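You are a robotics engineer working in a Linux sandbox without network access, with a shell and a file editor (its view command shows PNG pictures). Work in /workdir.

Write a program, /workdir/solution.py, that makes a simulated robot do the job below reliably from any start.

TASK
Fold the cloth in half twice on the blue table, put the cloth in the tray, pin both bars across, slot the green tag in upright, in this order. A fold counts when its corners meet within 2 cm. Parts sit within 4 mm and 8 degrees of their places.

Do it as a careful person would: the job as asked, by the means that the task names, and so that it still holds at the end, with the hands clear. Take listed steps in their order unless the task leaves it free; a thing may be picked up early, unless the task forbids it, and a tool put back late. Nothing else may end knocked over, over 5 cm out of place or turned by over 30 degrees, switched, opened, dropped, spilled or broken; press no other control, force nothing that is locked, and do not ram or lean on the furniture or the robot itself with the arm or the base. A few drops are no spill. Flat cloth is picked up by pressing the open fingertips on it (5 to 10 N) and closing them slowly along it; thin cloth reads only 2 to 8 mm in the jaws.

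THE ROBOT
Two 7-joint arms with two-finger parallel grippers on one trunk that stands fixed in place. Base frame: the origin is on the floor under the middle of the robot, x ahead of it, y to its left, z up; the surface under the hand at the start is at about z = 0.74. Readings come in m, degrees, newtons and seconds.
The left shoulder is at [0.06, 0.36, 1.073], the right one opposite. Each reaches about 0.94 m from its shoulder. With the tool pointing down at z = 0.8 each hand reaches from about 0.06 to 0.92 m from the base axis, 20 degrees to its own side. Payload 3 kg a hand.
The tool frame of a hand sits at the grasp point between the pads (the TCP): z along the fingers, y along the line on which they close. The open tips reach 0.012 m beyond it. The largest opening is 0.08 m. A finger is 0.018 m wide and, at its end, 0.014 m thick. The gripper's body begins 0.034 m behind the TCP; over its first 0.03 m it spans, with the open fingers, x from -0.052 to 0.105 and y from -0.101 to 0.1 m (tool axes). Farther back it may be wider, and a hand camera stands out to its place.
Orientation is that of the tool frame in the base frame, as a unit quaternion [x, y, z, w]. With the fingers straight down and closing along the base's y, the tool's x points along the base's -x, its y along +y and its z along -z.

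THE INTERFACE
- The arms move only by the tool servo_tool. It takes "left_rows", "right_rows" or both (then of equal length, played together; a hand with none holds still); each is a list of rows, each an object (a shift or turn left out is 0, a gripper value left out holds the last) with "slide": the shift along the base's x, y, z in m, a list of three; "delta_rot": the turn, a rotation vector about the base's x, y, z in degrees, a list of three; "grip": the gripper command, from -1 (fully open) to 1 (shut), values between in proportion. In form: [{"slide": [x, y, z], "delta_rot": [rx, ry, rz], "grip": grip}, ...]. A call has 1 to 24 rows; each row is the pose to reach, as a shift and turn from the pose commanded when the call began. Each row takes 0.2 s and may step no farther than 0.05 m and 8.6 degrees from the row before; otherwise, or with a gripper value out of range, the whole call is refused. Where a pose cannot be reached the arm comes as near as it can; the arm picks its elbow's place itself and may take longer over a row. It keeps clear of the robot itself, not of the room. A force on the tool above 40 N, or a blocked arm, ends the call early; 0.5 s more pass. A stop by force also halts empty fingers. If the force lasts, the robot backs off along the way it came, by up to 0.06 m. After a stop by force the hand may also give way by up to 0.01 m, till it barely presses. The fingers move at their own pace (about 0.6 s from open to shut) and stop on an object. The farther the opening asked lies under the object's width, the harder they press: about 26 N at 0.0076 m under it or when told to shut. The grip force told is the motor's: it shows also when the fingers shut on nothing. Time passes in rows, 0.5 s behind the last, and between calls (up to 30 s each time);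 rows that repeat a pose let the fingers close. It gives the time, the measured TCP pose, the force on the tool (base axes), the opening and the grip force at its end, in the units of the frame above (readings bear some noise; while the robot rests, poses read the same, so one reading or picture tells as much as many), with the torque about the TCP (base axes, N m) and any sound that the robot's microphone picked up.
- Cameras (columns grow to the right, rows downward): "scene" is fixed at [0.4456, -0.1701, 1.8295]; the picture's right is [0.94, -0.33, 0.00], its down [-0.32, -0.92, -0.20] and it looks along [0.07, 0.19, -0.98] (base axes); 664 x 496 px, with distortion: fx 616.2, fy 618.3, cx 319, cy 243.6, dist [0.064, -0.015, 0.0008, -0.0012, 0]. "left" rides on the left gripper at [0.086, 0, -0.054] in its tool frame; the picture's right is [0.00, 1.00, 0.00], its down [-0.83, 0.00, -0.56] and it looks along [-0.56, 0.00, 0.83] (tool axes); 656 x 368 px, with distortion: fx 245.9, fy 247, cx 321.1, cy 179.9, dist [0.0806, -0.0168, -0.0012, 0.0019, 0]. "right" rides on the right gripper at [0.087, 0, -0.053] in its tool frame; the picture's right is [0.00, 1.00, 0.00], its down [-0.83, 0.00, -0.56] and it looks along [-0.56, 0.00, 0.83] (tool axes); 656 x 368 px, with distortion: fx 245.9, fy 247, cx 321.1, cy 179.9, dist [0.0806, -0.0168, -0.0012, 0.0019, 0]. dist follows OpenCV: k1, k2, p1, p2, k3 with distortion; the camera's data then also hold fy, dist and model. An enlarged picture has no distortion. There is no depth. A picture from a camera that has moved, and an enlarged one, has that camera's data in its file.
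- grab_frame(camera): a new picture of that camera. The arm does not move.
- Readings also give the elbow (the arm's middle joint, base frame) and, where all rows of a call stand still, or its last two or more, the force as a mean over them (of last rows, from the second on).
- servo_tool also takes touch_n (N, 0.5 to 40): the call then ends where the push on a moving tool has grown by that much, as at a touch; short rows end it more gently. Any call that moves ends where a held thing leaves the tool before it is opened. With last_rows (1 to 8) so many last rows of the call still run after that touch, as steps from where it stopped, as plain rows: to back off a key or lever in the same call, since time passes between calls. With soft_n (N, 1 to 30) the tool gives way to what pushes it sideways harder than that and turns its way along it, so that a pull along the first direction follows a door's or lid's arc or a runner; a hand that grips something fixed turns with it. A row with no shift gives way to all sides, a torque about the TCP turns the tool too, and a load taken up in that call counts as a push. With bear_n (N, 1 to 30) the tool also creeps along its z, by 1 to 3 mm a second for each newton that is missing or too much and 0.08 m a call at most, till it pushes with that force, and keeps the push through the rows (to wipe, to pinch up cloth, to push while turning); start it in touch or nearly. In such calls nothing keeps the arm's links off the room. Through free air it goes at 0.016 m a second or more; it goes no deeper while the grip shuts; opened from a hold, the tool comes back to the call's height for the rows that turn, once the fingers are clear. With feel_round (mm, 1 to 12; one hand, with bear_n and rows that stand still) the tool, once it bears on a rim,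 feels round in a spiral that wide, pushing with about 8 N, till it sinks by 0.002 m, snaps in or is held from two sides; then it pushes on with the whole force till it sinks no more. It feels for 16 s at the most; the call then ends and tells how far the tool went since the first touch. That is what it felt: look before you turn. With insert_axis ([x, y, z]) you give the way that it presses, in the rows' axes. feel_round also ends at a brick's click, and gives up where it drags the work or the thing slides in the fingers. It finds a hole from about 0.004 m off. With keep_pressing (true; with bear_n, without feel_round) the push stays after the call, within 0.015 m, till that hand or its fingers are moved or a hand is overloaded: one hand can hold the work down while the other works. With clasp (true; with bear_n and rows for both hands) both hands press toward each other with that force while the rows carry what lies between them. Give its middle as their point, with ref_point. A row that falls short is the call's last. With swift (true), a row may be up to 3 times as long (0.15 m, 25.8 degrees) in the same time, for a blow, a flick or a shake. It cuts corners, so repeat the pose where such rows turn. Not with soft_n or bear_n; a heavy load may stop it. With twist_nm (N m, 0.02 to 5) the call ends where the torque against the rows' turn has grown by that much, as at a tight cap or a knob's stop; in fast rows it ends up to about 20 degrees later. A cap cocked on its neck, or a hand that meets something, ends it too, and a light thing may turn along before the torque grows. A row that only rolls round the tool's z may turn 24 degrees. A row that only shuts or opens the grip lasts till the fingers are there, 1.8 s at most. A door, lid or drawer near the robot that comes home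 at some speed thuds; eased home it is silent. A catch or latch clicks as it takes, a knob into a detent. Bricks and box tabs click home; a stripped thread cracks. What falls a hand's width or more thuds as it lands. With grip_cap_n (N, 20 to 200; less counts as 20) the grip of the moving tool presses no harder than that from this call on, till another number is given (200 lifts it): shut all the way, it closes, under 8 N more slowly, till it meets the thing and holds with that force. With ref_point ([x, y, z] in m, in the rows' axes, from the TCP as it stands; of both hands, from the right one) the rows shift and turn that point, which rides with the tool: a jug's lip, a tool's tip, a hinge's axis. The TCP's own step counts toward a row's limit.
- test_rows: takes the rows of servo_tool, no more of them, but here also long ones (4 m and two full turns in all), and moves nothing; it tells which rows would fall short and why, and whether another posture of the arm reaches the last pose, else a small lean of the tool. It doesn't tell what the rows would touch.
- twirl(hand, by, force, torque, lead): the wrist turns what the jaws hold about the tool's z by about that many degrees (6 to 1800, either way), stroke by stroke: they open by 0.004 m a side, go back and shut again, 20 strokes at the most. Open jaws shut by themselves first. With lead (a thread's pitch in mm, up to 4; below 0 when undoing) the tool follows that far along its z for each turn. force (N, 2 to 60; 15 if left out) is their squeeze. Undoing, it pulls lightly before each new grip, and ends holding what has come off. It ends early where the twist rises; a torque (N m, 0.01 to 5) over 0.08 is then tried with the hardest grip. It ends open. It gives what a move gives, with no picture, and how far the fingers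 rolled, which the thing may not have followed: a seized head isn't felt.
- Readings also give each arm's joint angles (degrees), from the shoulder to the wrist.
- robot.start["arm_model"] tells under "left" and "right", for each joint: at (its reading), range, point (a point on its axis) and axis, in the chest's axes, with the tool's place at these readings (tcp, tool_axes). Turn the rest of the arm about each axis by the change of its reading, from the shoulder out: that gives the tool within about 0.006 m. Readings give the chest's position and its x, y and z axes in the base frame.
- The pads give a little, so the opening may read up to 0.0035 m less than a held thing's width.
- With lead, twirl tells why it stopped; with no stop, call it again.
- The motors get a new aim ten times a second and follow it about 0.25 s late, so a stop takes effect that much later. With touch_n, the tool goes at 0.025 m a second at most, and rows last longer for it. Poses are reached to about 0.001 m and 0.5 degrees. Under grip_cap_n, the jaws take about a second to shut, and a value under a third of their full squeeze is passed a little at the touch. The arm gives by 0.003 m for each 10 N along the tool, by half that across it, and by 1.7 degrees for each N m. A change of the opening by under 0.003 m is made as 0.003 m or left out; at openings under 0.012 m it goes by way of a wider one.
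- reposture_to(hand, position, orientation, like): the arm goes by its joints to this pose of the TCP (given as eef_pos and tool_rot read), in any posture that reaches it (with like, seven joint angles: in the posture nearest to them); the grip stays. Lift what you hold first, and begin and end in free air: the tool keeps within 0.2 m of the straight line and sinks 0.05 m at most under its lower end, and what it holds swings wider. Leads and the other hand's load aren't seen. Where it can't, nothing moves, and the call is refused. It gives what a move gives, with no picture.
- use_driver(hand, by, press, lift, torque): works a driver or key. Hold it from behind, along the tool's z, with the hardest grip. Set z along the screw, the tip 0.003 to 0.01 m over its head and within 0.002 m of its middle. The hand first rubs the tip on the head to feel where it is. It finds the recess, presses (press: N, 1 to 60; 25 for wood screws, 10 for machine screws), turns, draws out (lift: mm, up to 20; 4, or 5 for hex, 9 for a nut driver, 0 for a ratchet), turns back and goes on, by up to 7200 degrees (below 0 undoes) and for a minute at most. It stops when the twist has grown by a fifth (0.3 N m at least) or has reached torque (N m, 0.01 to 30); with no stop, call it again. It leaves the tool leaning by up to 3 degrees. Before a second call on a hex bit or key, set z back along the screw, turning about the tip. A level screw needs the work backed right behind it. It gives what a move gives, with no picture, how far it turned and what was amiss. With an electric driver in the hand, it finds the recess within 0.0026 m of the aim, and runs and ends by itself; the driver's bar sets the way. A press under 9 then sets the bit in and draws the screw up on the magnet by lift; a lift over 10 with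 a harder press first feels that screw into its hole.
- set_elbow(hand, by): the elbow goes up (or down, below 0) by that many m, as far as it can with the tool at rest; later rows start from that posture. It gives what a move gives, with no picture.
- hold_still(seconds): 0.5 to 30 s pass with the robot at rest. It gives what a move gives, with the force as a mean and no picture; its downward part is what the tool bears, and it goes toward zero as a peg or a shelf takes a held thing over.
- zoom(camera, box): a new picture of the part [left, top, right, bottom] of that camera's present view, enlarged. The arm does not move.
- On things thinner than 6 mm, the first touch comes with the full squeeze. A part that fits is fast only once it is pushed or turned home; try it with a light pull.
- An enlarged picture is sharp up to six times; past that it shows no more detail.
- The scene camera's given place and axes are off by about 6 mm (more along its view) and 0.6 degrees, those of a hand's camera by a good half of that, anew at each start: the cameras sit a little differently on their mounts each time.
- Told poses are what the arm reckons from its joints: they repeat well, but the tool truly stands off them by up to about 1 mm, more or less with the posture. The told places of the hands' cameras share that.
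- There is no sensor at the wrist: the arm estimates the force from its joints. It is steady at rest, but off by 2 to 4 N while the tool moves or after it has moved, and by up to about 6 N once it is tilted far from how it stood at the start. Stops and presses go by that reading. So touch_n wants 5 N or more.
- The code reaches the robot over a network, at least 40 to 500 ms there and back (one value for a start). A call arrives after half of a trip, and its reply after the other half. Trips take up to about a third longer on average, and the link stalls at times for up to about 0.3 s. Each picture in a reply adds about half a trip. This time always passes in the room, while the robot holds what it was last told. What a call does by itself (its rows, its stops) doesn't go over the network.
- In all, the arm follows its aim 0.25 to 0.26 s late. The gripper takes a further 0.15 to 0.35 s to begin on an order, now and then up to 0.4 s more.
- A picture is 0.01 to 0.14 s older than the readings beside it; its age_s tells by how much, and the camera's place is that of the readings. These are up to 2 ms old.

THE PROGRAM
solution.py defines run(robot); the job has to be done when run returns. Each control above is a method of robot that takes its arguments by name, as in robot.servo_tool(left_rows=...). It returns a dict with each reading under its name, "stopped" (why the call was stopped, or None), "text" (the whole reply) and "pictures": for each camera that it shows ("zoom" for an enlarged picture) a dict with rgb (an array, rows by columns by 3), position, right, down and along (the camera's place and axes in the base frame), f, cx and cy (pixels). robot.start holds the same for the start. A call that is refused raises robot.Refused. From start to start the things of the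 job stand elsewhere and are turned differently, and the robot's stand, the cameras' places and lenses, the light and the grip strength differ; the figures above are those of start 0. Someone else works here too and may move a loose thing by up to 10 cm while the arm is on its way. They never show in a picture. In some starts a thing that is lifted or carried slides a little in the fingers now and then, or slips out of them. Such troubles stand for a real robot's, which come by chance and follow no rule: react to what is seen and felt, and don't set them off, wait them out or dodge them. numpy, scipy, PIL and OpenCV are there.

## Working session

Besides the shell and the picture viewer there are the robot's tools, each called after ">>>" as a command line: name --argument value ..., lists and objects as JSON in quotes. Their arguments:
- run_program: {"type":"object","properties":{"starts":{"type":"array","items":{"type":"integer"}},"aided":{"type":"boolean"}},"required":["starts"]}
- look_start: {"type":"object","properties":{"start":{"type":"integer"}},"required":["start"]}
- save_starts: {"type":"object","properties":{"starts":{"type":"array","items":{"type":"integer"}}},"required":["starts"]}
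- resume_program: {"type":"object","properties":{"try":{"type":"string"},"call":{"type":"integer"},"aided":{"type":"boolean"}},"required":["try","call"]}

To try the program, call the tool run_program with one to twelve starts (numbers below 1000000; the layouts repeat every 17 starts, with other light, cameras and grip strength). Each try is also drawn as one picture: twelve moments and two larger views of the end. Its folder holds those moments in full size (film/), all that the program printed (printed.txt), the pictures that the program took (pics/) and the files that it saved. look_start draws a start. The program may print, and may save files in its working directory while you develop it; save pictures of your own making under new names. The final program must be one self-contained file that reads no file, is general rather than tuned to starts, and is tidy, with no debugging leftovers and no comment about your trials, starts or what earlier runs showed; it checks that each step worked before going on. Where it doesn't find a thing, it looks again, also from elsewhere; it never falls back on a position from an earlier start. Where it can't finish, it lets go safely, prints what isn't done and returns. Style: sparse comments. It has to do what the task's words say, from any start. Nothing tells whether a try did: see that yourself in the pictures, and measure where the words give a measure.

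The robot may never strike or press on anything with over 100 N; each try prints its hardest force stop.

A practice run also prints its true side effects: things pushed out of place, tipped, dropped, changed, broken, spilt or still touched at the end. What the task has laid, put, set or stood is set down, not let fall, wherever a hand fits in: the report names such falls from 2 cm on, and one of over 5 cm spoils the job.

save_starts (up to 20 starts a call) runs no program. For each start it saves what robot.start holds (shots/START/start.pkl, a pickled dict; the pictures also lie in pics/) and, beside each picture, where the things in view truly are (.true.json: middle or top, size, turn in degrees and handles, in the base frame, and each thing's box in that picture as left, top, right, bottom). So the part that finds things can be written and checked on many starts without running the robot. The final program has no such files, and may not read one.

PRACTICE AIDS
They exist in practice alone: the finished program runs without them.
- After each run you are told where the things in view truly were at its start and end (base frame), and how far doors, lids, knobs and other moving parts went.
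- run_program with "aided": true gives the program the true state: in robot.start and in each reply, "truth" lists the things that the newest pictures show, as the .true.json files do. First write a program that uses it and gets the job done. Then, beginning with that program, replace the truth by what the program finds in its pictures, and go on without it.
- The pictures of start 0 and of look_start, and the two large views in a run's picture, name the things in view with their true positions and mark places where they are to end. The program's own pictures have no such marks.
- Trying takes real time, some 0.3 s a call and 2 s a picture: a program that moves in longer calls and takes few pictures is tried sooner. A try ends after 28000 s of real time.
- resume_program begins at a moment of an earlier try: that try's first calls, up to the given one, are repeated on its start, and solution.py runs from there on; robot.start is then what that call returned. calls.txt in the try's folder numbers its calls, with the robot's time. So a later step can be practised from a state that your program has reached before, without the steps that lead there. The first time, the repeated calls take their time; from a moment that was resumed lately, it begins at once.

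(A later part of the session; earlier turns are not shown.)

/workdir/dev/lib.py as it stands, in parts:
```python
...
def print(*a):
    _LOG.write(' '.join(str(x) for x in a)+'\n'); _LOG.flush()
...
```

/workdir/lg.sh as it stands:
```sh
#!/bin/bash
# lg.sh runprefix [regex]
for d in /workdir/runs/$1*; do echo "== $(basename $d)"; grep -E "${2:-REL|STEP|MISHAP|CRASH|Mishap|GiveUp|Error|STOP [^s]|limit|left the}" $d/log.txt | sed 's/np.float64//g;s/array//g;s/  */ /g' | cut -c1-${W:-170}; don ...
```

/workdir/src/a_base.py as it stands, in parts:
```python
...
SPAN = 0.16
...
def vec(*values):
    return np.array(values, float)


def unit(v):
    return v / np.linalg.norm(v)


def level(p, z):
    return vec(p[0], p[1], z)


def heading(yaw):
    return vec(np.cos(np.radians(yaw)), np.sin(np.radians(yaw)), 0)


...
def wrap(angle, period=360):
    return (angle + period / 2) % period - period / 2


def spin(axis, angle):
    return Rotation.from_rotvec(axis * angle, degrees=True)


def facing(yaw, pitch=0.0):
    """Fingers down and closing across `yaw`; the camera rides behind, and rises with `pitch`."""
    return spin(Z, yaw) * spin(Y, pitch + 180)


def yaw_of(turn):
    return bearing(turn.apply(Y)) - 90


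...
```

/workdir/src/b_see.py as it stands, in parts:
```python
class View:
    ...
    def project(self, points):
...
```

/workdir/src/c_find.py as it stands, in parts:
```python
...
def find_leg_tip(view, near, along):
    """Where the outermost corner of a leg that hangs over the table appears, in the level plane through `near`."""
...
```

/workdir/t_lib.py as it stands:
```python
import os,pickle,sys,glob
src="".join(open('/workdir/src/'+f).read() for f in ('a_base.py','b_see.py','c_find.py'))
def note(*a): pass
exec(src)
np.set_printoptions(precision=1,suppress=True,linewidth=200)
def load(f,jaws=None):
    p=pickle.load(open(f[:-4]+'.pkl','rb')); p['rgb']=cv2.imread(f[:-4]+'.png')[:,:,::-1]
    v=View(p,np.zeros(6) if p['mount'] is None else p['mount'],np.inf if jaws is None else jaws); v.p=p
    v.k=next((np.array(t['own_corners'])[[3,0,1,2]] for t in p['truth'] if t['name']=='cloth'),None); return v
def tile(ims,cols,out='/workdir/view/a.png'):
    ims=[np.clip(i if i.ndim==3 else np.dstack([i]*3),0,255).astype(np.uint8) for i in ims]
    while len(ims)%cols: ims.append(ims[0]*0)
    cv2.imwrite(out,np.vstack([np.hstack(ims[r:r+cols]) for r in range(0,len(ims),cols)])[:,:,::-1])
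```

```bash
cd /workdir; cat > t_tip2.py <<'E'
exec(open('t_lib.py').read())
ims=[]
for f in ['080_start1/018','080_start1/019','080_start1/024','080_start1/025','080_start3/019','080_start3/020']:
    v=load('runs/'+f+'_lz.png'); r,q=v.p['poses']['right']; along=heading(yaw_of(q)); ahead=np.cross(along,Z); rgb=v.rgb.copy()
    u,w=v.project(v.k)
    for a,b,c in zip(u,w,[(255,0,0),(255,255,0),(0,255,0),(255,0,255)]): cv2.circle(rgb,(int(a),int(b)),5,c,1)
    for ks,dx,L in ((v.k[:2],-0.025,0.15),(v.k[2:],0.019,0.18)):
        z=r[2]-L; t=find_leg_tip(v,level(r+0.195*along+dx*ahead,z),along)
        app=v.eye+(ks-v.eye)*((z-v.eye[2])/(ks[:,2]-v.eye[2]))[:,None]
        print(f,'du',((t-app)@along)*1000,'dx',((t-app)@ahead)*1000)
        a,b=v.project(t); cv2.drawMarker(rgb,(int(a),int(b)),(0,255,255),cv2.MARKER_CROSS,9)
    ims.append(rgb)
tile(ims,2)
E
python3 t_tip2.py; W=220 ./lg.sh 080_start1 "mv|STEP" | tail -42 | sed 's/F\[[^]]*\]//g'; tail -32 runs/080_start3/log.txt | cut -c1-200
```

```text
080_start1/018 du [22.5  0. ] dx [ 5.1 -0.2]
080_start1/018 du [12.6 -3.7] dx [3.2 1.5]
080_start1/019 du [ 3.8 -0.5] dx [ 1.9 -1.9]
080_start1/019 du [11.8 -0.2] dx [2.9 1.1]
080_start1/024 du [15.7  1.2] dx [2.  0.3]
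080_start1/024 du [ 4.2 -7.4] dx [2.2 1. ]
080_start1/025 du [4.9 0.1] dx [1.9 1. ]
080_start1/025 du [14.2  0.4] dx [3.8 2.7]
080_start3/019 du [25.2  4.4] dx [8.  0.7]
080_start3/019 du [  9.9 -10.8] dx [3.8 3.4]
080_start3/020 du [ 8.2 -0.2] dx [ 5.9 -0.8]
080_start3/020 du [24.  0.] dx [2.8 2.5]
 159.3 mv r [ 305. -132.2 825.3] w40.0  J[102 1 -64 169 -27 6 65] 
 160.8 mv r [ 305. -132.5 779.6] w40.0  J[ 65 14 -17 168 7 -5 42] 
 162.6 mv r [ 305.6 -131.8 754.7] w40.0  J[ 58 20 -11 166 5 -10 43] 
 163.9 mv r [ 305.6 -131.8 754.7] w21.6  J[ 58 20 -11 166 5 -10 43] 
 168.9 mv r [ 305.1 -132.6 964.3] w21.6  J[ 87 -42 -48 165 -45 52 76] 
 172.0 mv r [ 425.1 -132.8 964.4] w21.6  J[ 96 -27 -65 149 -41 45 62] 
 173.5 mv r [ 425.5 -132.1 964.3] w21.6  J[ 72 -16 -40 151 -22 38 49] STOP elbow
 179.0 mv r [ 428.6 -215.1 963.8] w21.6  J[ 78 -34 -62 154 -35 46 -38] 
 181.1 mv r [ 428.7 -221.1 964.4] w21.6  J[ 79 -36 -63 154 -36 48 -45] 
 185.0 mv l [428.7 69.2 933.4] w60.1  J[116 -36 -92 152 -29 18 -43] 
 186.7 mv l [428.9 49. 994.5] w60.1  J[113 -23 -73 139 -24 47 -33] 
 188.4 mv l [429. -61.3 994.9] w60.1  J[ 155 -18 -105 125 -19 47 -29] 
 190.0 mv l [428.8 -61.4 962.6] w60.1  J[ 158 -25 -108 126 -28 45 -23] 
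 192.9 mv l [428.7 -61.4 962.8] w26.6  J[ 158 -25 -108 126 -28 45 -23] 
 192.9 STEP fold_crosswise call 95
 197.1 mv l [499.1 -61.2 897.2] w26.3  J[ 162 -47 -114 114 -51 51 -16] | r [ 499.3 -221.4 898.9] w21.6  J[110 -24 -98 144 -31 35 -52] 
 198.8 mv l [480.9 -61.1 897.4] w25.6  J[ 162 -46 -113 117 -51 50 -14] | r [ 480.5 -221.1 899. ] w21.6  J[104 -23 -92 148 -31 34 -52] 
 201.9 mv l [570.1 -61.5 810.4] w25.6  J[ 164 -72 -112 99 -72 60 -16] | r [ 569.8 -221.4 812.2] w21.6  J[ 139 -38 -130 129 -45 32 -47] 
 203.6 mv l [585.7 -60.6 765.4] w25.6  J[ 163 -84 -109 93 -82 65 -16] | r [ 585.6 -221. 763.9] w21.6  J[ 144 -46 -135 123 -53 32 -43] 
 210.3 mv l [585.4 -61.2 766.2] w50.4  J[ 163 -84 -109 93 -82 65 -16] 
 211.6 mv l [585.8 -31.2 861.8] w50.4  J[ 156 -76 -102 101 -76 70 -17] 
 212.4 mv l [585.7 -30.9 879.6] w50.4  J[ 156 -75 -100 101 -74 72 -17] 
 213.9 mv l [476.3 -26.9 866.5] w50.4  J[ 152 -70 -100 118 -76 73 -4] 
 213.9 STEP take_up_again call 106
 216.3 mv l [476. -27.4 878.8] w50.4  J[152 -70 -98 118 -75 74 -4] 
 218.8 mv l [ 551.3 239.9 1023.5] w50.4  J[113 -66 -77 124 -65 91 -31] 
 221.2 mv l [455.6 38.9 994.7] w50.4  J[132 -66 -81 129 -65 77 -8] 
 223.3 mv r [ 625.6 -220.6 763.8] w21.6  J[ 150 -62 -131 93 -33 71 -58] 
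 228.2 mv r [ 496.2 -221.1 959.6] w21.6  J[ 118 -33 -100 124 -17 75 -57] 
 229.7 mv r [ 476.2 -221.5 964.7] w21.6  J[ 87 -29 -72 146 -30 46 -51] 
 231.2 mv l [476.1 69.4 933.5] w60.5  J[118 -82 -92 139 -78 54 -17] 
 232.8 mv l [475.9 49.9 994.2] w60.5  J[132 -67 -81 127 -65 77 -11] 
 234.4 mv l [475.4 -61.2 994.4] w60.5  J[152 -65 -88 113 -65 76 -6] 
 236.0 mv l [475.8 -61.2 962.5] w60.5  J[152 -66 -91 114 -67 73 -6] 
 243.6 mv l [475.5 -61.1 962.7] w25.9  J[152 -66 -91 114 -67 73 -6] 
 243.6 STEP put_in_tray call 122
 250.6 mv l [449.3 243.8 982.2] w25.6  J[ 95 -76 -74 146 -66 81 -27] | r [450.1 84. 984.1] w21.6  J[ 161 -31 -108 118 -33 52 -20] 
 251.9 mv l [449. 245.1 982.4] w25.6  J[ 95 -76 -74 146 -66 81 -28] | r [450.2 84.8 984.4] w21.6  J[ 161 -31 -108 117 -33 52 -20] 
 254.9 mv l [518.3 245.4 895.1] w25.6  J[105 -75 -90 137 -77 74 -30] | r [519.7 85.3 897. ] w21.6  J[ 164 -58 -109 106 -60 60 -13] 
 256.6 mv l [500.6 245. 894.9] w25.6  J[103 -76 -90 140 -78 74 -28] | r [502. 84.9 896.6] w21.6  J[ 162 -58 -107 109 -62 60 -11] 
 259.0 mv l [502.7 257.8 895. ] w25.6  J[101 -75 -90 140 -77 74 -30] | r [503.8 98.1 897.3] w21.6  J[ 162 -69 -101 106 -71 68 -8] 
 262.2 mv l [568.8 258.9 810. ] w25.2  J[ 112 -80 -102 127 -85 69 -34] | r [563.9 96.6 820.7] w22.0  J[164 -99 -90 94 -97 85 -12] STOP out of reach
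 253.9   pic 026_r
 258.1   mv l [485.6  62.2 856.2] w80.0 F[ 0  0 -1] J[ 152  -38 -116  127  -53   52  -17] | r [ 491.4 -237.7  860.3] w80.0 F[0 1 0] J[ 77  14 -57 146  14  29 -83] 
 258.1   pic 027_l
 258.1   pic 028_r
 258.1 ERR ends [None, None]
 260.5   mv l [486.   62.8 916.9] w80.0 F[ 0 -1  0] J[ 144  -34 -106  128  -46   56  -22] 
 263.7   mv l [ 419.5  505.5 1047.2] w80.0 F[ 0 -3 -1] J[ 43 -51 -57 146 -43  74  13] 
 264.7   mv r [ 491.2 -237.6  879.8] w80.0 F[1 2 0] J[ 82   9 -63 146   6  31 -78] 
 268.1   mv r [ 442.9  -88.6 1078.4] w80.0 F[1 2 0] J[ 85 -15 -48 127  -7  70  41] 
 268.1   pic 029_r
 272.3   mv l [485.3  61.8 856.6] w80.0 F[ 0 -1 -2] J[ 152  -39 -116  127  -53   52  -16] | r [ 491.3 -238.4  860.2] w80.0 F[1 1 0] J[ 78  14 -58 146  14  28 -83] 
 272.3   pic 030_l
 272.3   pic 031_r
 272.3 ERR ends [None, None]
 274.7   mv l [486.1  62.6 916.2] w80.0 F[-1 -2 -2] J[ 144  -34 -105  127  -46   57  -21] 
 277.9   mv l [ 419.7  505.3 1046.4] w80.0 F[ 0 -1 -4] J[ 43 -51 -58 146 -43  74  14] 
 279.0   mv r [ 490.8 -237.9  879.6] w80.0 F[0 1 0] J[ 82   9 -64 147   6  31 -78] 
 282.3   mv r [ 442.4  -88.4 1077.8] w80.0 F[1 2 0] J[ 86 -15 -49 127  -7  70  41] 
 282.3   pic 032_r
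 282.3 CRASH ~~^^^^^^^^^^^^^^^^^^^^^^^^^^^^^^
  File "solution.py", line 669, in attempt
    return step()
  File "solution.py", line 1021, in lay_strip_aside
    self.pinch_fold()
    ~~~~~~~~~~~~~~~^^
  File "solution.py", line 877, in pinch_fold
    ends, yaw = self.cloth_ends(CLOTH[0] / 2), self.cloth[1]
                ~~~~~~~~~~~~~~~^^^^^^^^^^^^^^
  File "solution.py", line 779, in cloth_ends
    raise GiveUp("the cloth does not lie as it should")
<run_path>.GiveUp: the cloth does not lie as it should
```

View /workdir/view/a.png

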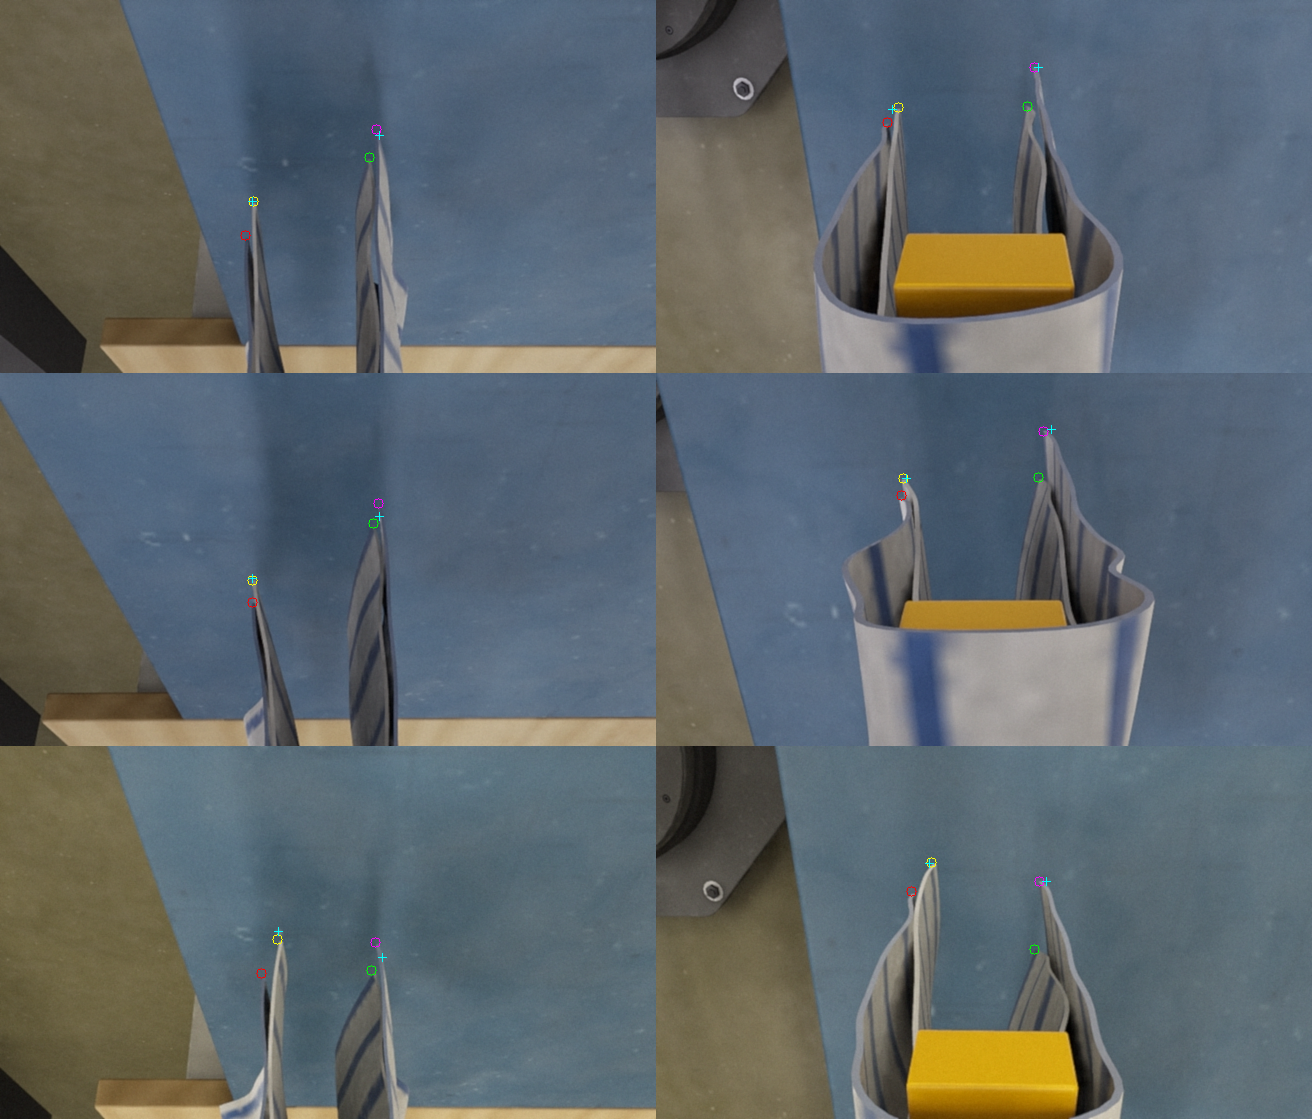

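```bash
cd /workdir; cat > t_ik.py <<'E'
exec(open('t_lib.py').read())
S=pickle.load(open('shots/1/start.pkl','rb')); M=S['arm_model']
if __name__=='__main__': print(M['right'])
E
python3 t_ik.py
```

```text
{'at': [5.01, 4.55, 1.87, 122.32, -0.19, 53.15, 6.99], 'range': [[-164.0, 164.0], [-99.0, 99.0], [-164.0, 164.0], [6.0, 174.0], [-164.0, 164.0], [-33.0, 179.0], [-209.0, 119.0]], 'point': [[0.06, -0.36, 0.0], [0.06, -0.36, 0.0], [0.085, -0.3578, 0.315], [0.1666, -0.348, 0.3085], [0.5207, -0.3048, 0.1441], [0.5207, -0.3048, 0.1441], [0.608, -0.2942, 0.0371]], 'axis': [[0.0, 0.0, 1.0], [-0.0873, 0.9962, 0.0], [0.079, 0.0069, 0.9969], [-0.1197, 0.9928, 0.0026], [0.7941, 0.0973, -0.5999], [-0.1217, 0.9926, -0.0001], [-0.0002, -0.0002, -1.0]], 'slides': [False, False, False, False, False, False, False], 'tcp': [0.608, -0.2942, -0.0629], 'tool_axes': [[-1.0, 0.0001, 0.0002], [0.0001, 1.0, -0.0002], [-0.0002, -0.0002, -1.0]]}
```

```bash
cd /workdir; cat > t_ik.py <<'E'
exec(open('t_lib.py').read())
S=pickle.load(open('shots/1/start.pkl','rb')); M=S['arm_model']; CH=vec(0,0,1.0728)
def fk(hand,q):
    m=M[hand]; R=Rotation.identity(); t=np.zeros(3); pts=[]; axs=[]
    for a,p,ax,qq in zip(m['at'],m['point'],m['axis'],q):
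        P=R.apply(p)+t; A=R.apply(unit(np.array(ax))); pts.append(P); axs.append(A)
        r=spin(A,qq-a); R=r*R; t=P+r.apply(t-P)
    tcp=R.apply(m['tcp'])+t; rot=R*Rotation.from_matrix(np.array(m['tool_axes']).T)
    J=np.array([np.r_[np.cross(A,tcp-P),A] for P,A in zip(pts,axs)]).T
    return tcp+CH,rot,J,pts[3]+CH
def track(hand,q,goal,turn,n=40,w=np.ones(7)):
    q=np.array(q,float); p0,r0,_,_=fk(hand,q); d=(turn*r0.inv()).as_rotvec()
    for t in list(np.linspace(0,1,n+1)[1:])+[1,1]:
        p,r,J,_=fk(hand,q); e=np.r_[p0+t*(goal-p0)-p,(Rotation.from_rotvec(d*t)*r0*r.inv()).as_rotvec()]
        W=np.diag(w); q+=np.degrees(W@J.T@np.linalg.solve(J@W@J.T+1e-6*np.eye(6),e))
    return q
if __name__=='__main__':
    import re
    L=[l for l in open('runs/080_start1/log.txt') if ' mv ' in l]; last={}
    for l in L:
        for h,j in re.findall(r'([lr]) \[[^]]*\] w\S+ F\[[^]]*\] J\[([^]]*)\]',l):
            hand={'l':'left','r':'right'}[h]; q=np.array(j.split(),float); p,r,_,e=fk(hand,q)
            if hand in last and h=='r': print(l[:7],h,(p*1000).round(),q.astype(int),'diff',(q-track(hand,last[hand],p,r)).round().astype(int),'elbow',(e*1000).round(),'ELB' if 'elbow' in l else '')
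            last[hand]=q
E
python3 t_ik.py | awk 'NR%1==0' | cut -c1-150 | sed 's/  */ /g'
```

```text
 29.8 r [ 548. -239. 935.] [ 26 4 -12 136 1 40 -147] diff [-2 0 2 0 0 0 0] elbow [ 160. -331. 1382.] 
 33.2 r [ 524. -210. 855.] [ 36 14 -16 137 -10 34 -60] diff [-2 0 2 0 -1 0 1] elbow [ 197. -288. 1360.] 
 34.4 r [ 526. -209. 884.] [ 36 10 -16 137 -11 37 -60] diff [0 0 0 0 0 0 0] elbow [ 181. -300. 1370.] 
 37.7 r [ 456. -126. 1081.] [ 44 -12 -14 129 1 69 30] diff [ 4 0 -3 0 -1 0 1] elbow [ 83. -366. 1399.] 
 44.9 r [ 527. -283. 860.] [ 33 11 -22 142 -2 29 -75] diff [-2 0 2 0 -1 0 1] elbow [ 190. -312. 1368.] 
 47.0 r [ 529. -273. 765.] [ 30 27 -16 139 8 16 -82] diff [ 2 0 -1 0 2 0 -2] elbow [ 257. -273. 1318.] 
 51.0 r [ 527. -274. 757.] [ 29 28 -15 139 8 15 -82] diff [ 0 0 0 0 -1 0 0] elbow [ 262. -273. 1314.] 
 56.9 r [ 527. -274. 757.] [ 29 28 -15 139 8 15 -82] diff [0 0 0 0 0 0 0] elbow [ 262. -273. 1314.] 
 59.8 r [ 526. -281. 879.] [ 34 8 -23 142 -4 32 -75] diff [-1 0 1 0 0 0 0] elbow [ 177. -320. 1375.] 
 63.3 r [ 681. -282. 881.] [ 27 29 -20 110 6 43 -85] diff [ 1 0 -1 0 0 0 0] elbow [ 270. -285. 1312.] 
 65.0 r [ 645. -274. 855.] [ 28 27 -19 118 6 37 -84] diff [0 0 0 0 0 0 0] elbow [ 261. -284. 1319.] 
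 66.8 r [ 596. -281. 839.] [ 31 23 -21 128 6 32 -84] diff [ 1 0 -1 0 1 0 -1] elbow [ 242. -285. 1334.] 
 69.7 r [ 525. -276. 757.] [ 30 28 -16 139 10 16 -84] diff [ 0 0 0 0 -1 0 0] elbow [ 260. -271. 1315.] 
 71.2 r [ 530. -284. 758.] [ 29 28 -16 139 10 15 -84] diff [0 0 0 0 0 0 0] elbow [ 262. -274. 1315.] 
 72.7 r [ 526. -276. 855.] [ 36 12 -24 142 0 28 -78] diff [0 0 0 0 0 0 0] elbow [ 192. -305. 1366.] 
 80.1 r [ 529. -280. 881.] [ 36 8 -25 142 -3 31 -76] diff [-1 0 0 0 0 0 0] elbow [ 176. -319. 1375.] 
 83.4 r [ 684. -171. 959.] [ 42 30 -30 97 18 62 6] diff [0 0 0 0 0 0 0] elbow [ 251. -244. 1311.] 
 87.4 r [ 707. -264. 828.] [ 17 37 -10 104 18 39 -95] diff [0 0 0 0 0 0 0] elbow [ 308. -299. 1276.] 
 89.1 r [ 696. -259. 770.] [ 16 43 -8 103 19 36 -96] diff [0 0 0 0 0 0 0] elbow [ 328. -295. 1248.] 
 90.9 r [ 695. -261. 745.] [ 15 46 -7 102 20 34 -97] diff [0 0 0 0 0 0 0] elbow [ 337. -296. 1233.] 
 92.2 r [ 703. -259. 751.] [ 15 46 -7 101 20 34 -97] diff [0 0 0 0 0 0 0] elbow [ 337. -296. 1233.] 
 94.2 r [ 702. -257. 791.] [ 16 41 -8 103 18 37 -96] diff [0 0 0 0 0 0 0] elbow [ 322. -297. 1258.] 
 97.4 r [ 503. -152. 846.] [ 66 17 -37 142 21 21 11] diff [ 1 0 -1 0 1 0 0] elbow [ 169. -238. 1356.] 
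 99.7 r [ 302. -127. 792.] [ 76 11 -22 167 26 -1 27] diff [-1 0 0 0 -3 0 3] elbow [ 123. -236. 1368.] 
 100.6 r [ 308. -128. 784.] [ 67 13 -14 166 27 -3 26] diff [0 0 0 0 0 0 0] elbow [ 137. -231. 1363.] 
 102.6 r [ 309. -131. 752.] [ 54 21 -2 164 25 -10 28] diff [0 0 0 0 0 0 0] elbow [ 174. -208. 1338.] 
 103.9 r [ 309. -131. 752.] [ 54 21 -2 164 25 -10 28] diff [0 0 0 0 0 0 0] elbow [ 174. -208. 1338.] 
 106.4 r [ 305. -137. 857.] [ 163 20 -105 168 46 20 15] diff [-7 5 10 -1 13 3 -9] elbow [ -1. -258. 1377.] 
 107.7 r [ 423. -136. 854.] [110 18 -70 152 37 22 8] diff [ 3 2 -2 -1 5 1 -4] elbow [ 90. -217. 1365.] 
 109.4 r [ 426. -134. 859.] [ 81 6 -47 154 4 17 31] diff [-30 -11 24 2 -32 -5 23] elbow [ 133. -282. 1381.] ELB
 110.3 r [ 427. -132. 878.] [ 83 1 -51 154 -7 20 39] diff [0 0 0 0 0 0 0] elbow [ 131. -311. 1388.] 
 111.8 r [ 381. -131. 956.] [ 79 -20 -46 152 -15 47 47] diff [0 0 0 0 0 0 0] elbow [ 108. -425. 1389.] 
 116.2 r [ 581. -283. 858.] [ 55 24 -44 131 20 34 -94] diff [-1 0 1 0 -1 0 1] elbow [ 212. -243. 1337.] 
 118.4 r [ 529. -273. 811.] [ 56 25 -40 139 26 26 -95] diff [ 1 0 -1 0 1 0 -1] elbow [ 211. -231. 1333.] 
 119.7 r [ 535. -280. 755.] [ 46 33 -29 136 34 19 -100] diff [-1 0 1 0 -1 0 1] elbow [ 250. -220. 1299.] 
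 124.2 r [ 532. -272. 757.] [ 48 33 -30 136 36 20 -102] diff [ 2 1 -1 0 2 1 -2] elbow [ 246. -215. 1299.] 
 131.1 r [ 536. -272. 754.] [ 48 34 -30 135 36 20 -101] diff [0 0 0 0 0 0 0] elbow [ 249. -212. 1295.] 
 134.4 r [ 637. -278. 882.] [ 51 29 -43 119 22 42 -94] diff [0 0 0 0 0 0 0] elbow [ 233. -235. 1320.] 
 137.1 r [ 545. -298. 881.] [ 62 15 -52 139 12 33 -89] diff [0 0 0 0 0 0 0] elbow [ 179. -275. 1365.] 
 138.8 r [ 504. -287. 856.] [ 64 13 -51 146 12 28 -88] diff [0 0 0 0 0 0 0] elbow [ 171. -279. 1369.] 
 140.4 r [ 463. -288. 845.] [ 70 9 -56 154 8 22 -83] diff [ 1 0 -1 0 1 0 -1] elbow [ 157. -294. 1378.] 
 143.3 r [ 393. -290. 762.] [ 45 19 -21 161 34 4 -99] diff [-1 0 1 0 -2 0 1] elbow [ 205. -257. 1347.] 
 144.8 r [ 393. -290. 762.] [ 45 19 -21 161 34 4 -99] diff [0 0 0 0 0 0 0] elbow [ 205. -257. 1347.] 
 146.5 r [ 391. -294. 860.] [ 70 -15 -65 164 -41 30 -47] diff [-71 -28 58 -2 -55 6 38] elbow [ 114. -431. 1387.] 
 147.9 r [ 437. -292. 857.] [ 86 -3 -77 158 -19 25 -65] diff [-1 0 1 0 0 0 0] elbow [ 140. -364. 1389.] 
 156.5 r [ 464. -133. 898.] [100 5 -69 148 5 25 27] diff [ 5 1 -4 0 2 0 -2] elbow [ 126. -291. 1385.] 
 157.5 r [ 464. -133. 898.] [100 5 -69 148 5 25 27] diff [0 0 0 0 0 0 0] elbow [ 126. -291. 1385.] ELB
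 159.3 r [ 307. -134. 825.] [102 1 -64 169 -27 6 65] diff [-2 0 2 0 0 0 0] elbow [ 124. -304. 1388.] 
 160.8 r [ 302. -138. 776.] [ 65 14 -17 168 7 -5 42] diff [ 0 0 2 0 7 0 -5] elbow [ 147. -232. 1360.] 
 162.6 r [ 306. -137. 754.] [ 58 20 -11 166 5 -10 43] diff [0 0 0 0 0 0 0] elbow [ 171. -212. 1342.] 
 163.9 r [ 306. -137. 754.] [ 58 20 -11 166 5 -10 43] diff [0 0 0 0 0 0 0] elbow [ 171. -212. 1342.] 
 168.9 r [ 301. -133. 960.] [ 87 -42 -48 165 -45 52 76] diff [-115 -76 105 -3 -62 11 44] elbow [ 112. -533. 1345.] 
 172.0 r [ 427. -130. 965.] [ 96 -27 -65 149 -41 45 62] diff [-1 1 1 0 1 0 0] elbow [ 146. -464. 1370.] 
 173.5 r [ 423. -126. 965.] [ 72 -16 -40 151 -22 38 49] diff [-24 11 25 2 19 -7 -13] elbow [ 102. -402. 1394.] ELB
 179.0 r [ 432. -217. 966.] [ 78 -34 -62 154 -35 46 -38] diff [-1 1 1 0 1 0 -1] elbow [ 101. -517. 1356.] 
 181.1 r [ 427. -217. 966.] [ 79 -36 -63 154 -36 48 -45] diff [0 0 0 0 0 0 0] elbow [ 102. -527. 1350.] 
 197.1 r [ 503. -222. 902.] [110 -24 -98 144 -31 35 -52] diff [0 0 0 0 0 0 0] elbow [ 184. -463. 1357.] 
 198.8 r [ 480. -221. 899.] [104 -23 -92 148 -31 34 -52] diff [0 0 0 0 0 0 0] elbow [ 170. -462. 1363.] 
 201.9 r [ 573. -229. 811.] [ 139 -38 -130 129 -45 32 -47] diff [0 0 0 0 0 0 0] elbow [ 280. -467. 1289.] 
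 203.6 r [ 589. -223. 767.] [ 144 -46 -135 123 -53 32 -43] diff [-2 -1 2 0 -3 1 2] elbow [ 311. -470. 1250.] 
 223.3 r [ 629. -223. 765.] [ 150 -62 -131 93 -33 71 -58] diff [-1 -1 1 0 -1 0 0] elbow [ 355. -458. 1173.] 
 228.2 r [ 498. -223. 960.] [ 118 -33 -100 124 -17 75 -57] diff [ 0 -1 0 0 -1 0 1] elbow [ 218. -484. 1330.] 
 229.7 r [ 479. -223. 966.] [ 87 -29 -72 146 -30 46 -51] diff [-1 1 1 0 1 0 -1] elbow [ 131. -495. 1362.] 
 250.6 r [448. 81. 980.] [ 161 -31 -108 118 -33 52 -20] diff [ -6 -7 8 -1 -10 3 6] elbow [ 260. -346. 1331.] 
 251.9 r [455. 84. 987.] [ 161 -31 -108 117 -33 52 -20] diff [0 0 0 0 0 0 0] elbow [ 260. -346. 1331.] 
 254.9 r [517. 88. 898.] [ 164 -58 -109 106 -60 60 -13] diff [ -8 -14 14 -2 -17 11 8] elbow [ 353. -363. 1217.] 
 256.6 r [503. 84. 902.] [ 162 -58 -107 109 -62 60 -11] diff [ 0 -1 1 0 -1 1 1] elbow [ 351. -372. 1220.] 
 259.0 r [501. 99. 896.] [ 162 -69 -101 106 -71 68 -8] diff [ -3 -10 7 -1 -9 8 3] elbow [ 371. -376. 1171.] 
 262.2 r [559. 99. 818.] [164 -99 -90 94 -97 85 -12] diff [ -4 -23 19 0 -23 20 1] elbow [ 383. -367. 1023.] 
```

```bash
cd /workdir; cat > t_ik2.py <<'E'
exec(open('t_ik.py').read().split("if __name__")[0])
np.set_printoptions(precision=0)
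def natural(hand,p,r):
    q=np.array(M[hand]['at']); q=track(hand,q,p,facing(0),w=np.array([1,1,0,1,1,1,1.]))
    yaw=yaw_of(r); c=-90 if hand=='left' else 70; yaw=c+wrap(yaw-c); q[6]-=yaw; q[2]=0
    return track(hand,q,p,r,w=np.array([1,1,0,1,1,1,1.]))
for O in [(0,0),(.05,-.1),(.05,.05),(0,.1),(0,-.05)]:
    c=vec(0.35+O[0],-0.35+O[1],0); T=vec(0.545+O[0],0.215+O[1],0); print('O',O)
    sp=lambda x,y,z: level(c+vec(x,y,0),z); F=facing(90,-6); G=facing(-90,-6)
    way=[sp(.08,.13,.965),sp(.15,.13,.9),sp(.22,.13,.812),sp(.236,.13,.763),sp(.146,.13,.96),sp(.126,.13,.965),level(T+vec(-.095,-.13,0),.985),level(T+vec(-.025,-.13,0),.9),level(T+vec(.08,-.13,0),.795)]
    q=natural('right',sp(.08,.22,.965),facing(0,-6)); print(' start',q)
    for p in way: q=track('right',q,p,F); print('  r',q)
    q=natural('left',vec(.42,.504,1.05),facing(0))
    for p,r in [(sp(.08,.42,.93),facing(-90,-30)),(sp(.08,.4,.995),G)]+[(p+SPAN*Y,G) for p in way]: q=track('left',q,p,r); print('      l',q)
E
python3 t_ik2.py | sed 's/\. */ /g;s/  */ /g' | paste -sd' ' | sed 's/ O /\nO /g;s/ l \[/\n   l [/;' | fold -w 230
```

```text
O (0, 0)  start [ 33 -12 0 151 -5 36 37 ]  r [ 43 -19 -26 156 -4 40 -68 ]  r [ 48 2 -30 146 14 31 -84 ]  r [ 39 25 -22 130 34 28 -101 ]  r [ 35 34 -18 125 39 25 -105 ]  r [ 47 -7 -31 145 3 40 -76 ]  r [ 47 -12 -30 148 0 40 -73 ]  
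r [ 62 11 -14 119 9 46 -48 ]  r [ 56 27 -13 110 16 41 -58 ]  r [ 46 50 -11 86 19 42 -65 ] 
   l [ 37 -3 -1 148 59 28 -106 ]  l [ 33 -7 6 140 8 44 -57 ]  l [ 38 8 10 127 4 41 -45 ]  l [ 35 22 8 118 3 37 -49 ]  l [ 33 39 6 104 2 34 -54 ]  l [ 33 46 6 99 1 31 -55 ]  l [ 35 15 8 117 3 44 -49 ]  l [ 36 13 9 120 3 43 -48 ]  l
 [ 21 -18 -6 152 6 44 -79 ]  l [ 21 4 -8 143 12 32 -87 ]  l [ 17 31 -5 121 19 28 -94 ]
O (0 05, -0 1)  start [ 18 -11 0 151 -3 35 20 ]  r [ 26 -13 -23 150 1 42 -87 ]  r [ 28 7 -24 139 16 35 -99 ]  r [ 22 29 -18 123 28 32 -108 ]  r [ 19 37 -14 118 31 29 -110 ]  r [ 29 -1 -25 138 8 43 -93 ]  r [ 28 -5 -25 142 6 43 -91
 ]  r [ 45 6 -8 125 8 45 -58 ]  r [ 41 23 -8 115 13 39 -66 ]  r [ 34 48 -6 90 15 40 -72 ]  l [ 29 12 13 131 51 26 -93 ]  l [ 39 9 4 119 5 47 -50 ]  l [ 45 25 6 102 2 49 -41 ]  l [ 42 38 5 91 2 47 -45 ]  l [ 39 56 4 72 2 48 -50 ]  
l [ 39 64 4 64 1 48 -51 ]  l [ 42 33 5 90 2 53 -45 ]  l [ 43 30 5 94 2 52 -44 ]  l [ 27 -4 -3 138 8 44 -71 ]  l [ 25 15 -3 128 11 36 -77 ]  l [ 21 40 -3 104 13 35 -82 ]
O (0 05, 0 05)  start [ 34 -1 0 138 -5 38 39 ]  r [ 34 -7 -11 144 7 40 -72 ]  r [ 33 11 -12 133 14 34 -81 ]  r [ 27 31 -9 118 20 31 -88 ]  r [ 25 39 -7 113 22 28 -90 ]  r [ 33 4 -13 133 10 42 -77 ]  r [ 34 0 -13 136 8 42 -75 ]  r 
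[ 49 22 -2 102 6 51 -46 ]  r [ 45 37 -2 91 8 48 -51 ]  r [ 39 65 -2 58 8 54 -56 ]  l [ 28 0 -2 144 54 34 -110 ]  l [ 27 -5 3 137 8 45 -65 ]  l [ 33 8 8 126 5 42 -53 ]  l [ 30 23 6 116 4 38 -57 ]  l [ 28 40 5 101 3 36 -61 ]  l [ 28
 48 5 95 3 34 -62 ]  l [ 30 16 6 115 4 45 -57 ]  l [ 31 13 7 119 5 44 -56 ]  l [ 15 -11 -8 145 6 45 -87 ]  l [ 15 10 -8 135 13 36 -94 ]  l [ 11 36 -6 111 17 33 -98 ]
O (0, 0 1)  start [ 43 -2 0 139 -7 38 47 ]  r [ 46 -11 -14 149 4 39 -61 ]  r [ 44 8 -16 139 14 32 -73 ]  r [ 38 28 -12 125 24 27 -84 ]  r [ 35 36 -9 119 27 24 -87 ]  r [ 45 -1 -17 138 8 40 -68 ]  r [ 45 -4 -17 141 6 40 -66 ]  r [ 
59 23 -6 101 7 51 -41 ]  r [ 54 38 -5 91 10 47 -47 ]  r [ 46 63 -5 61 11 52 -52 ]  l [ 34 -10 -12 156 52 33 -112 ]  l [ 24 -16 4 149 9 44 -68 ]  l [ 29 -3 11 140 8 39 -56 ]  l [ 27 13 8 131 6 33 -60 ]  l [ 25 31 6 118 4 28 -63 ]  
l [ 25 39 6 113 4 25 -64 ]  l [ 27 6 9 130 6 41 -59 ]  l [ 27 3 9 133 7 41 -58 ]  l [ 11 -21 -11 154 3 46 -91 ]  l [ 13 2 -12 145 12 33 -99 ]  l [ 9 30 -8 122 21 29 -106 ]
O (0, -0 05)  start [ 26 -16 0 155 -5 36 30 ]  r [ 39 -23 -29 158 -7 41 -73 ]  r [ 46 1 -35 148 12 31 -89 ]  r [ 37 25 -26 132 36 29 -108 ]  r [ 33 34 -20 126 42 26 -113 ]  r [ 45 -10 -35 147 0 41 -80 ]  r [ 44 -14 -34 150 -3 41 -
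77 ]  r [ 61 6 -16 127 8 44 -51 ]  r [ 55 22 -15 118 17 38 -62 ]  r [ 45 46 -12 95 22 38 -70 ]  l [ 37 2 4 144 59 26 -101 ]  l [ 37 -2 6 134 7 44 -51 ]  l [ 42 14 9 119 2 43 -41 ]  l [ 40 27 7 110 2 40 -45 ]  l [ 37 43 6 96 1 37 -
50 ]  l [ 37 51 5 90 1 35 -51 ]  l [ 39 21 7 109 2 46 -45 ]  l [ 40 18 8 112 2 46 -44 ]  l [ 26 -15 -4 150 6 43 -73 ]  l [ 25 6 -6 141 12 32 -81 ]  l [ 20 32 -4 119 17 28 -88 ]
```

```bash
cd /workdir; sed 's/J\[[^]]*\]//g;s/  */ /g' runs/080_start3/log.txt | awk '$1>139 && $1<183' | cut -c1-190; grep -n "" runs/080_start3/calls.txt | sed -n 64,76p | cut -c1-200;  sed 's/J\[[^]]*\]//g;s/  */ /g' runs/080_start1/log.txt | awk '$1>112 && $1<136' | cut -c1-230
```

```text
 140.4 mv r [430.8 -80.1 957.6] w80.0 F[0 2 1] 
 140.4 pic 013_r
 140.4 bar 0.29
 140.4 bar 0.27
 140.4 hole score 0.48
 140.4 hole score 0.43
 140.4 ERR bar [-0.1 0.7] -0.3
 145.6 mv l [630. 70.9 856.3] w80.0 F[ 0 -2 -1] | r [ 630. -229.8 859.9] w80.0 F[1 1 1] 
 145.6 pic 014_l
 145.6 pic 015_r
 145.6 end width 129
 145.6 end width 133
 145.6 ERR ends [array([-63., -2.]), array([-63.2, 0.5])]
 148.2 mv l [583.1 64.9 812.4] w49.9 F[ 0 -1 -1] | r [ 585.4 -225.8 815.9] w49.9 F[0 1 0] 
 149.7 mv l [584.2 64.1 754.8] w49.9 F[ 1 -3 4] | r [ 585.6 -225.9 755.5] w49.9 F[1 1 1] 
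 163.4 mv l [584.2 64.3 755.3] w8.4 F[ 0 -2 5] | r [ 585. -225.9 755.8] w2.0 F[1 1 0] 
 166.8 mv l [682.8 64.8 876.6] w3.2 F[ 0 0 -2] | r [ 684.8 -225.8 880.1] w2.0 F[0 1 1] 
 169.6 mv l [593.7 51.9 876.7] w3.2 F[2 0 0] | r [ 593.8 -238.7 879.4] w2.0 F[1 2 0] 
 169.6 FLAT hang1 L in/out [-7 43 17] [-3 28 35] R [ -2 -23 13] [ 6 -31 15] h 137
 171.4 mv l [559.2 52.3 854. ] w3.2 F[ 0 -2 -1] | r [ 558.8 -238.2 857.3] w2.0 F[0 1 0] 
 171.4 FLAT d1 L in/out [24 45 2] [13 30 15] R [ 32 -24 1] [ 41 -32 1] h 114
 173.2 mv l [512.7 51.6 839. ] w3.2 F[ 1 -1 -1] | r [ 513. -238.6 842.2] w2.0 F[1 1 1] 
 173.2 FLAT d2 L in/out [47 43 1] [31 30 7] R [ 58 -23 1] [ 65 -31 1] h 99
 176.2 mv l [444.1 51.5 761. ] w4.3 F[1 0 4] | r [ 443.4 -238.9 761.9] w2.0 F[0 1 1] 
 178.7 mv l [444.6 51.4 761.3] w40.0 F[ 1 0 -1] | r [ 443.6 -238.9 762. ] w40.0 F[0 1 1] 
 180.3 mv l [443.6 51.9 858.7] w40.0 F[2 0 0] | r [ 444.1 -238.8 862.3] w40.0 F[1 0 0] 
 180.3 REL draped L [17. 9. -2.] R [-2. 9. -1.] from rod [104. -7. -14.] top 0.772
 181.7 mv l [493.5 56.7 856.3] w80.0 F[-1 -1 -1] | r [ 493. -243.6 860. ] w80.0 F[0 1 0] 
 181.7 pic 016_l
 181.7 pic 017_r
 181.7 end width 128
 181.7 end width 133
 181.7 ERR ends [array([-54.4, -4.8]), array([-64.1, 0.5])]
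 181.7 REL lead 9.2 x 44.6 yaw 1.4
64:64 135.1 s servo_tool
65:65 136.5 s servo_tool
66:66 137.8 s set_elbow
67:67 138.8 s servo_tool
68:68 140.4 s servo_tool
69:69 140.7 s grab_frame
70:70 145.6 s servo_tool
71:71 145.8 s grab_frame
72:72 146.3 s grab_frame
73:73 148.2 s servo_tool
74:74 149.7 s servo_tool
75:75 163.4 s servo_tool
76:76 166.8 s servo_tool
 116.2 mv l [578.3 18.8 855.8] w79.9 F[ 0 0 -1] | r [ 578.3 -281.5 856.9] w79.6 F[-1 0 0] 
 116.2 pic 013_l
 116.2 pic 014_r
 116.2 end width 129
 116.2 end width 133
 116.2 ERR ends [array([-62.7, 1.7]), array([-62.5, -0. ])]
 118.4 mv l [542. 14.1 812.3] w50.0 F[0 0 0] | r [ 533.7 -276.6 813.1] w49.7 F[0 0 0] 
 119.7 mv l [542.8 13.7 755.4] w50.0 F[-1 0 8] | r [ 533.9 -276.7 754.5] w49.7 F[0 0 4] 
 124.2 mv l [542.3 13.1 755.7] w16.9 F[-1 1 2] | r [ 533.2 -276.3 755.1] w16.6 F[0 1 1] STOP stopped in row 5 (left hand): the held thing left the tool; the commanded pose i
 131.1 mv l [542.5 14.1 755.7] w2.5 F[0 0 4] | r [ 534.4 -275.9 755.2] w2.2 F[-1 1 0] 
 134.4 mv l [642.5 14. 880. ] w2.5 F[ 0 -1 -1] | r [ 634.4 -276.8 880.3] w2.2 F[ 0 0 -1] 
```

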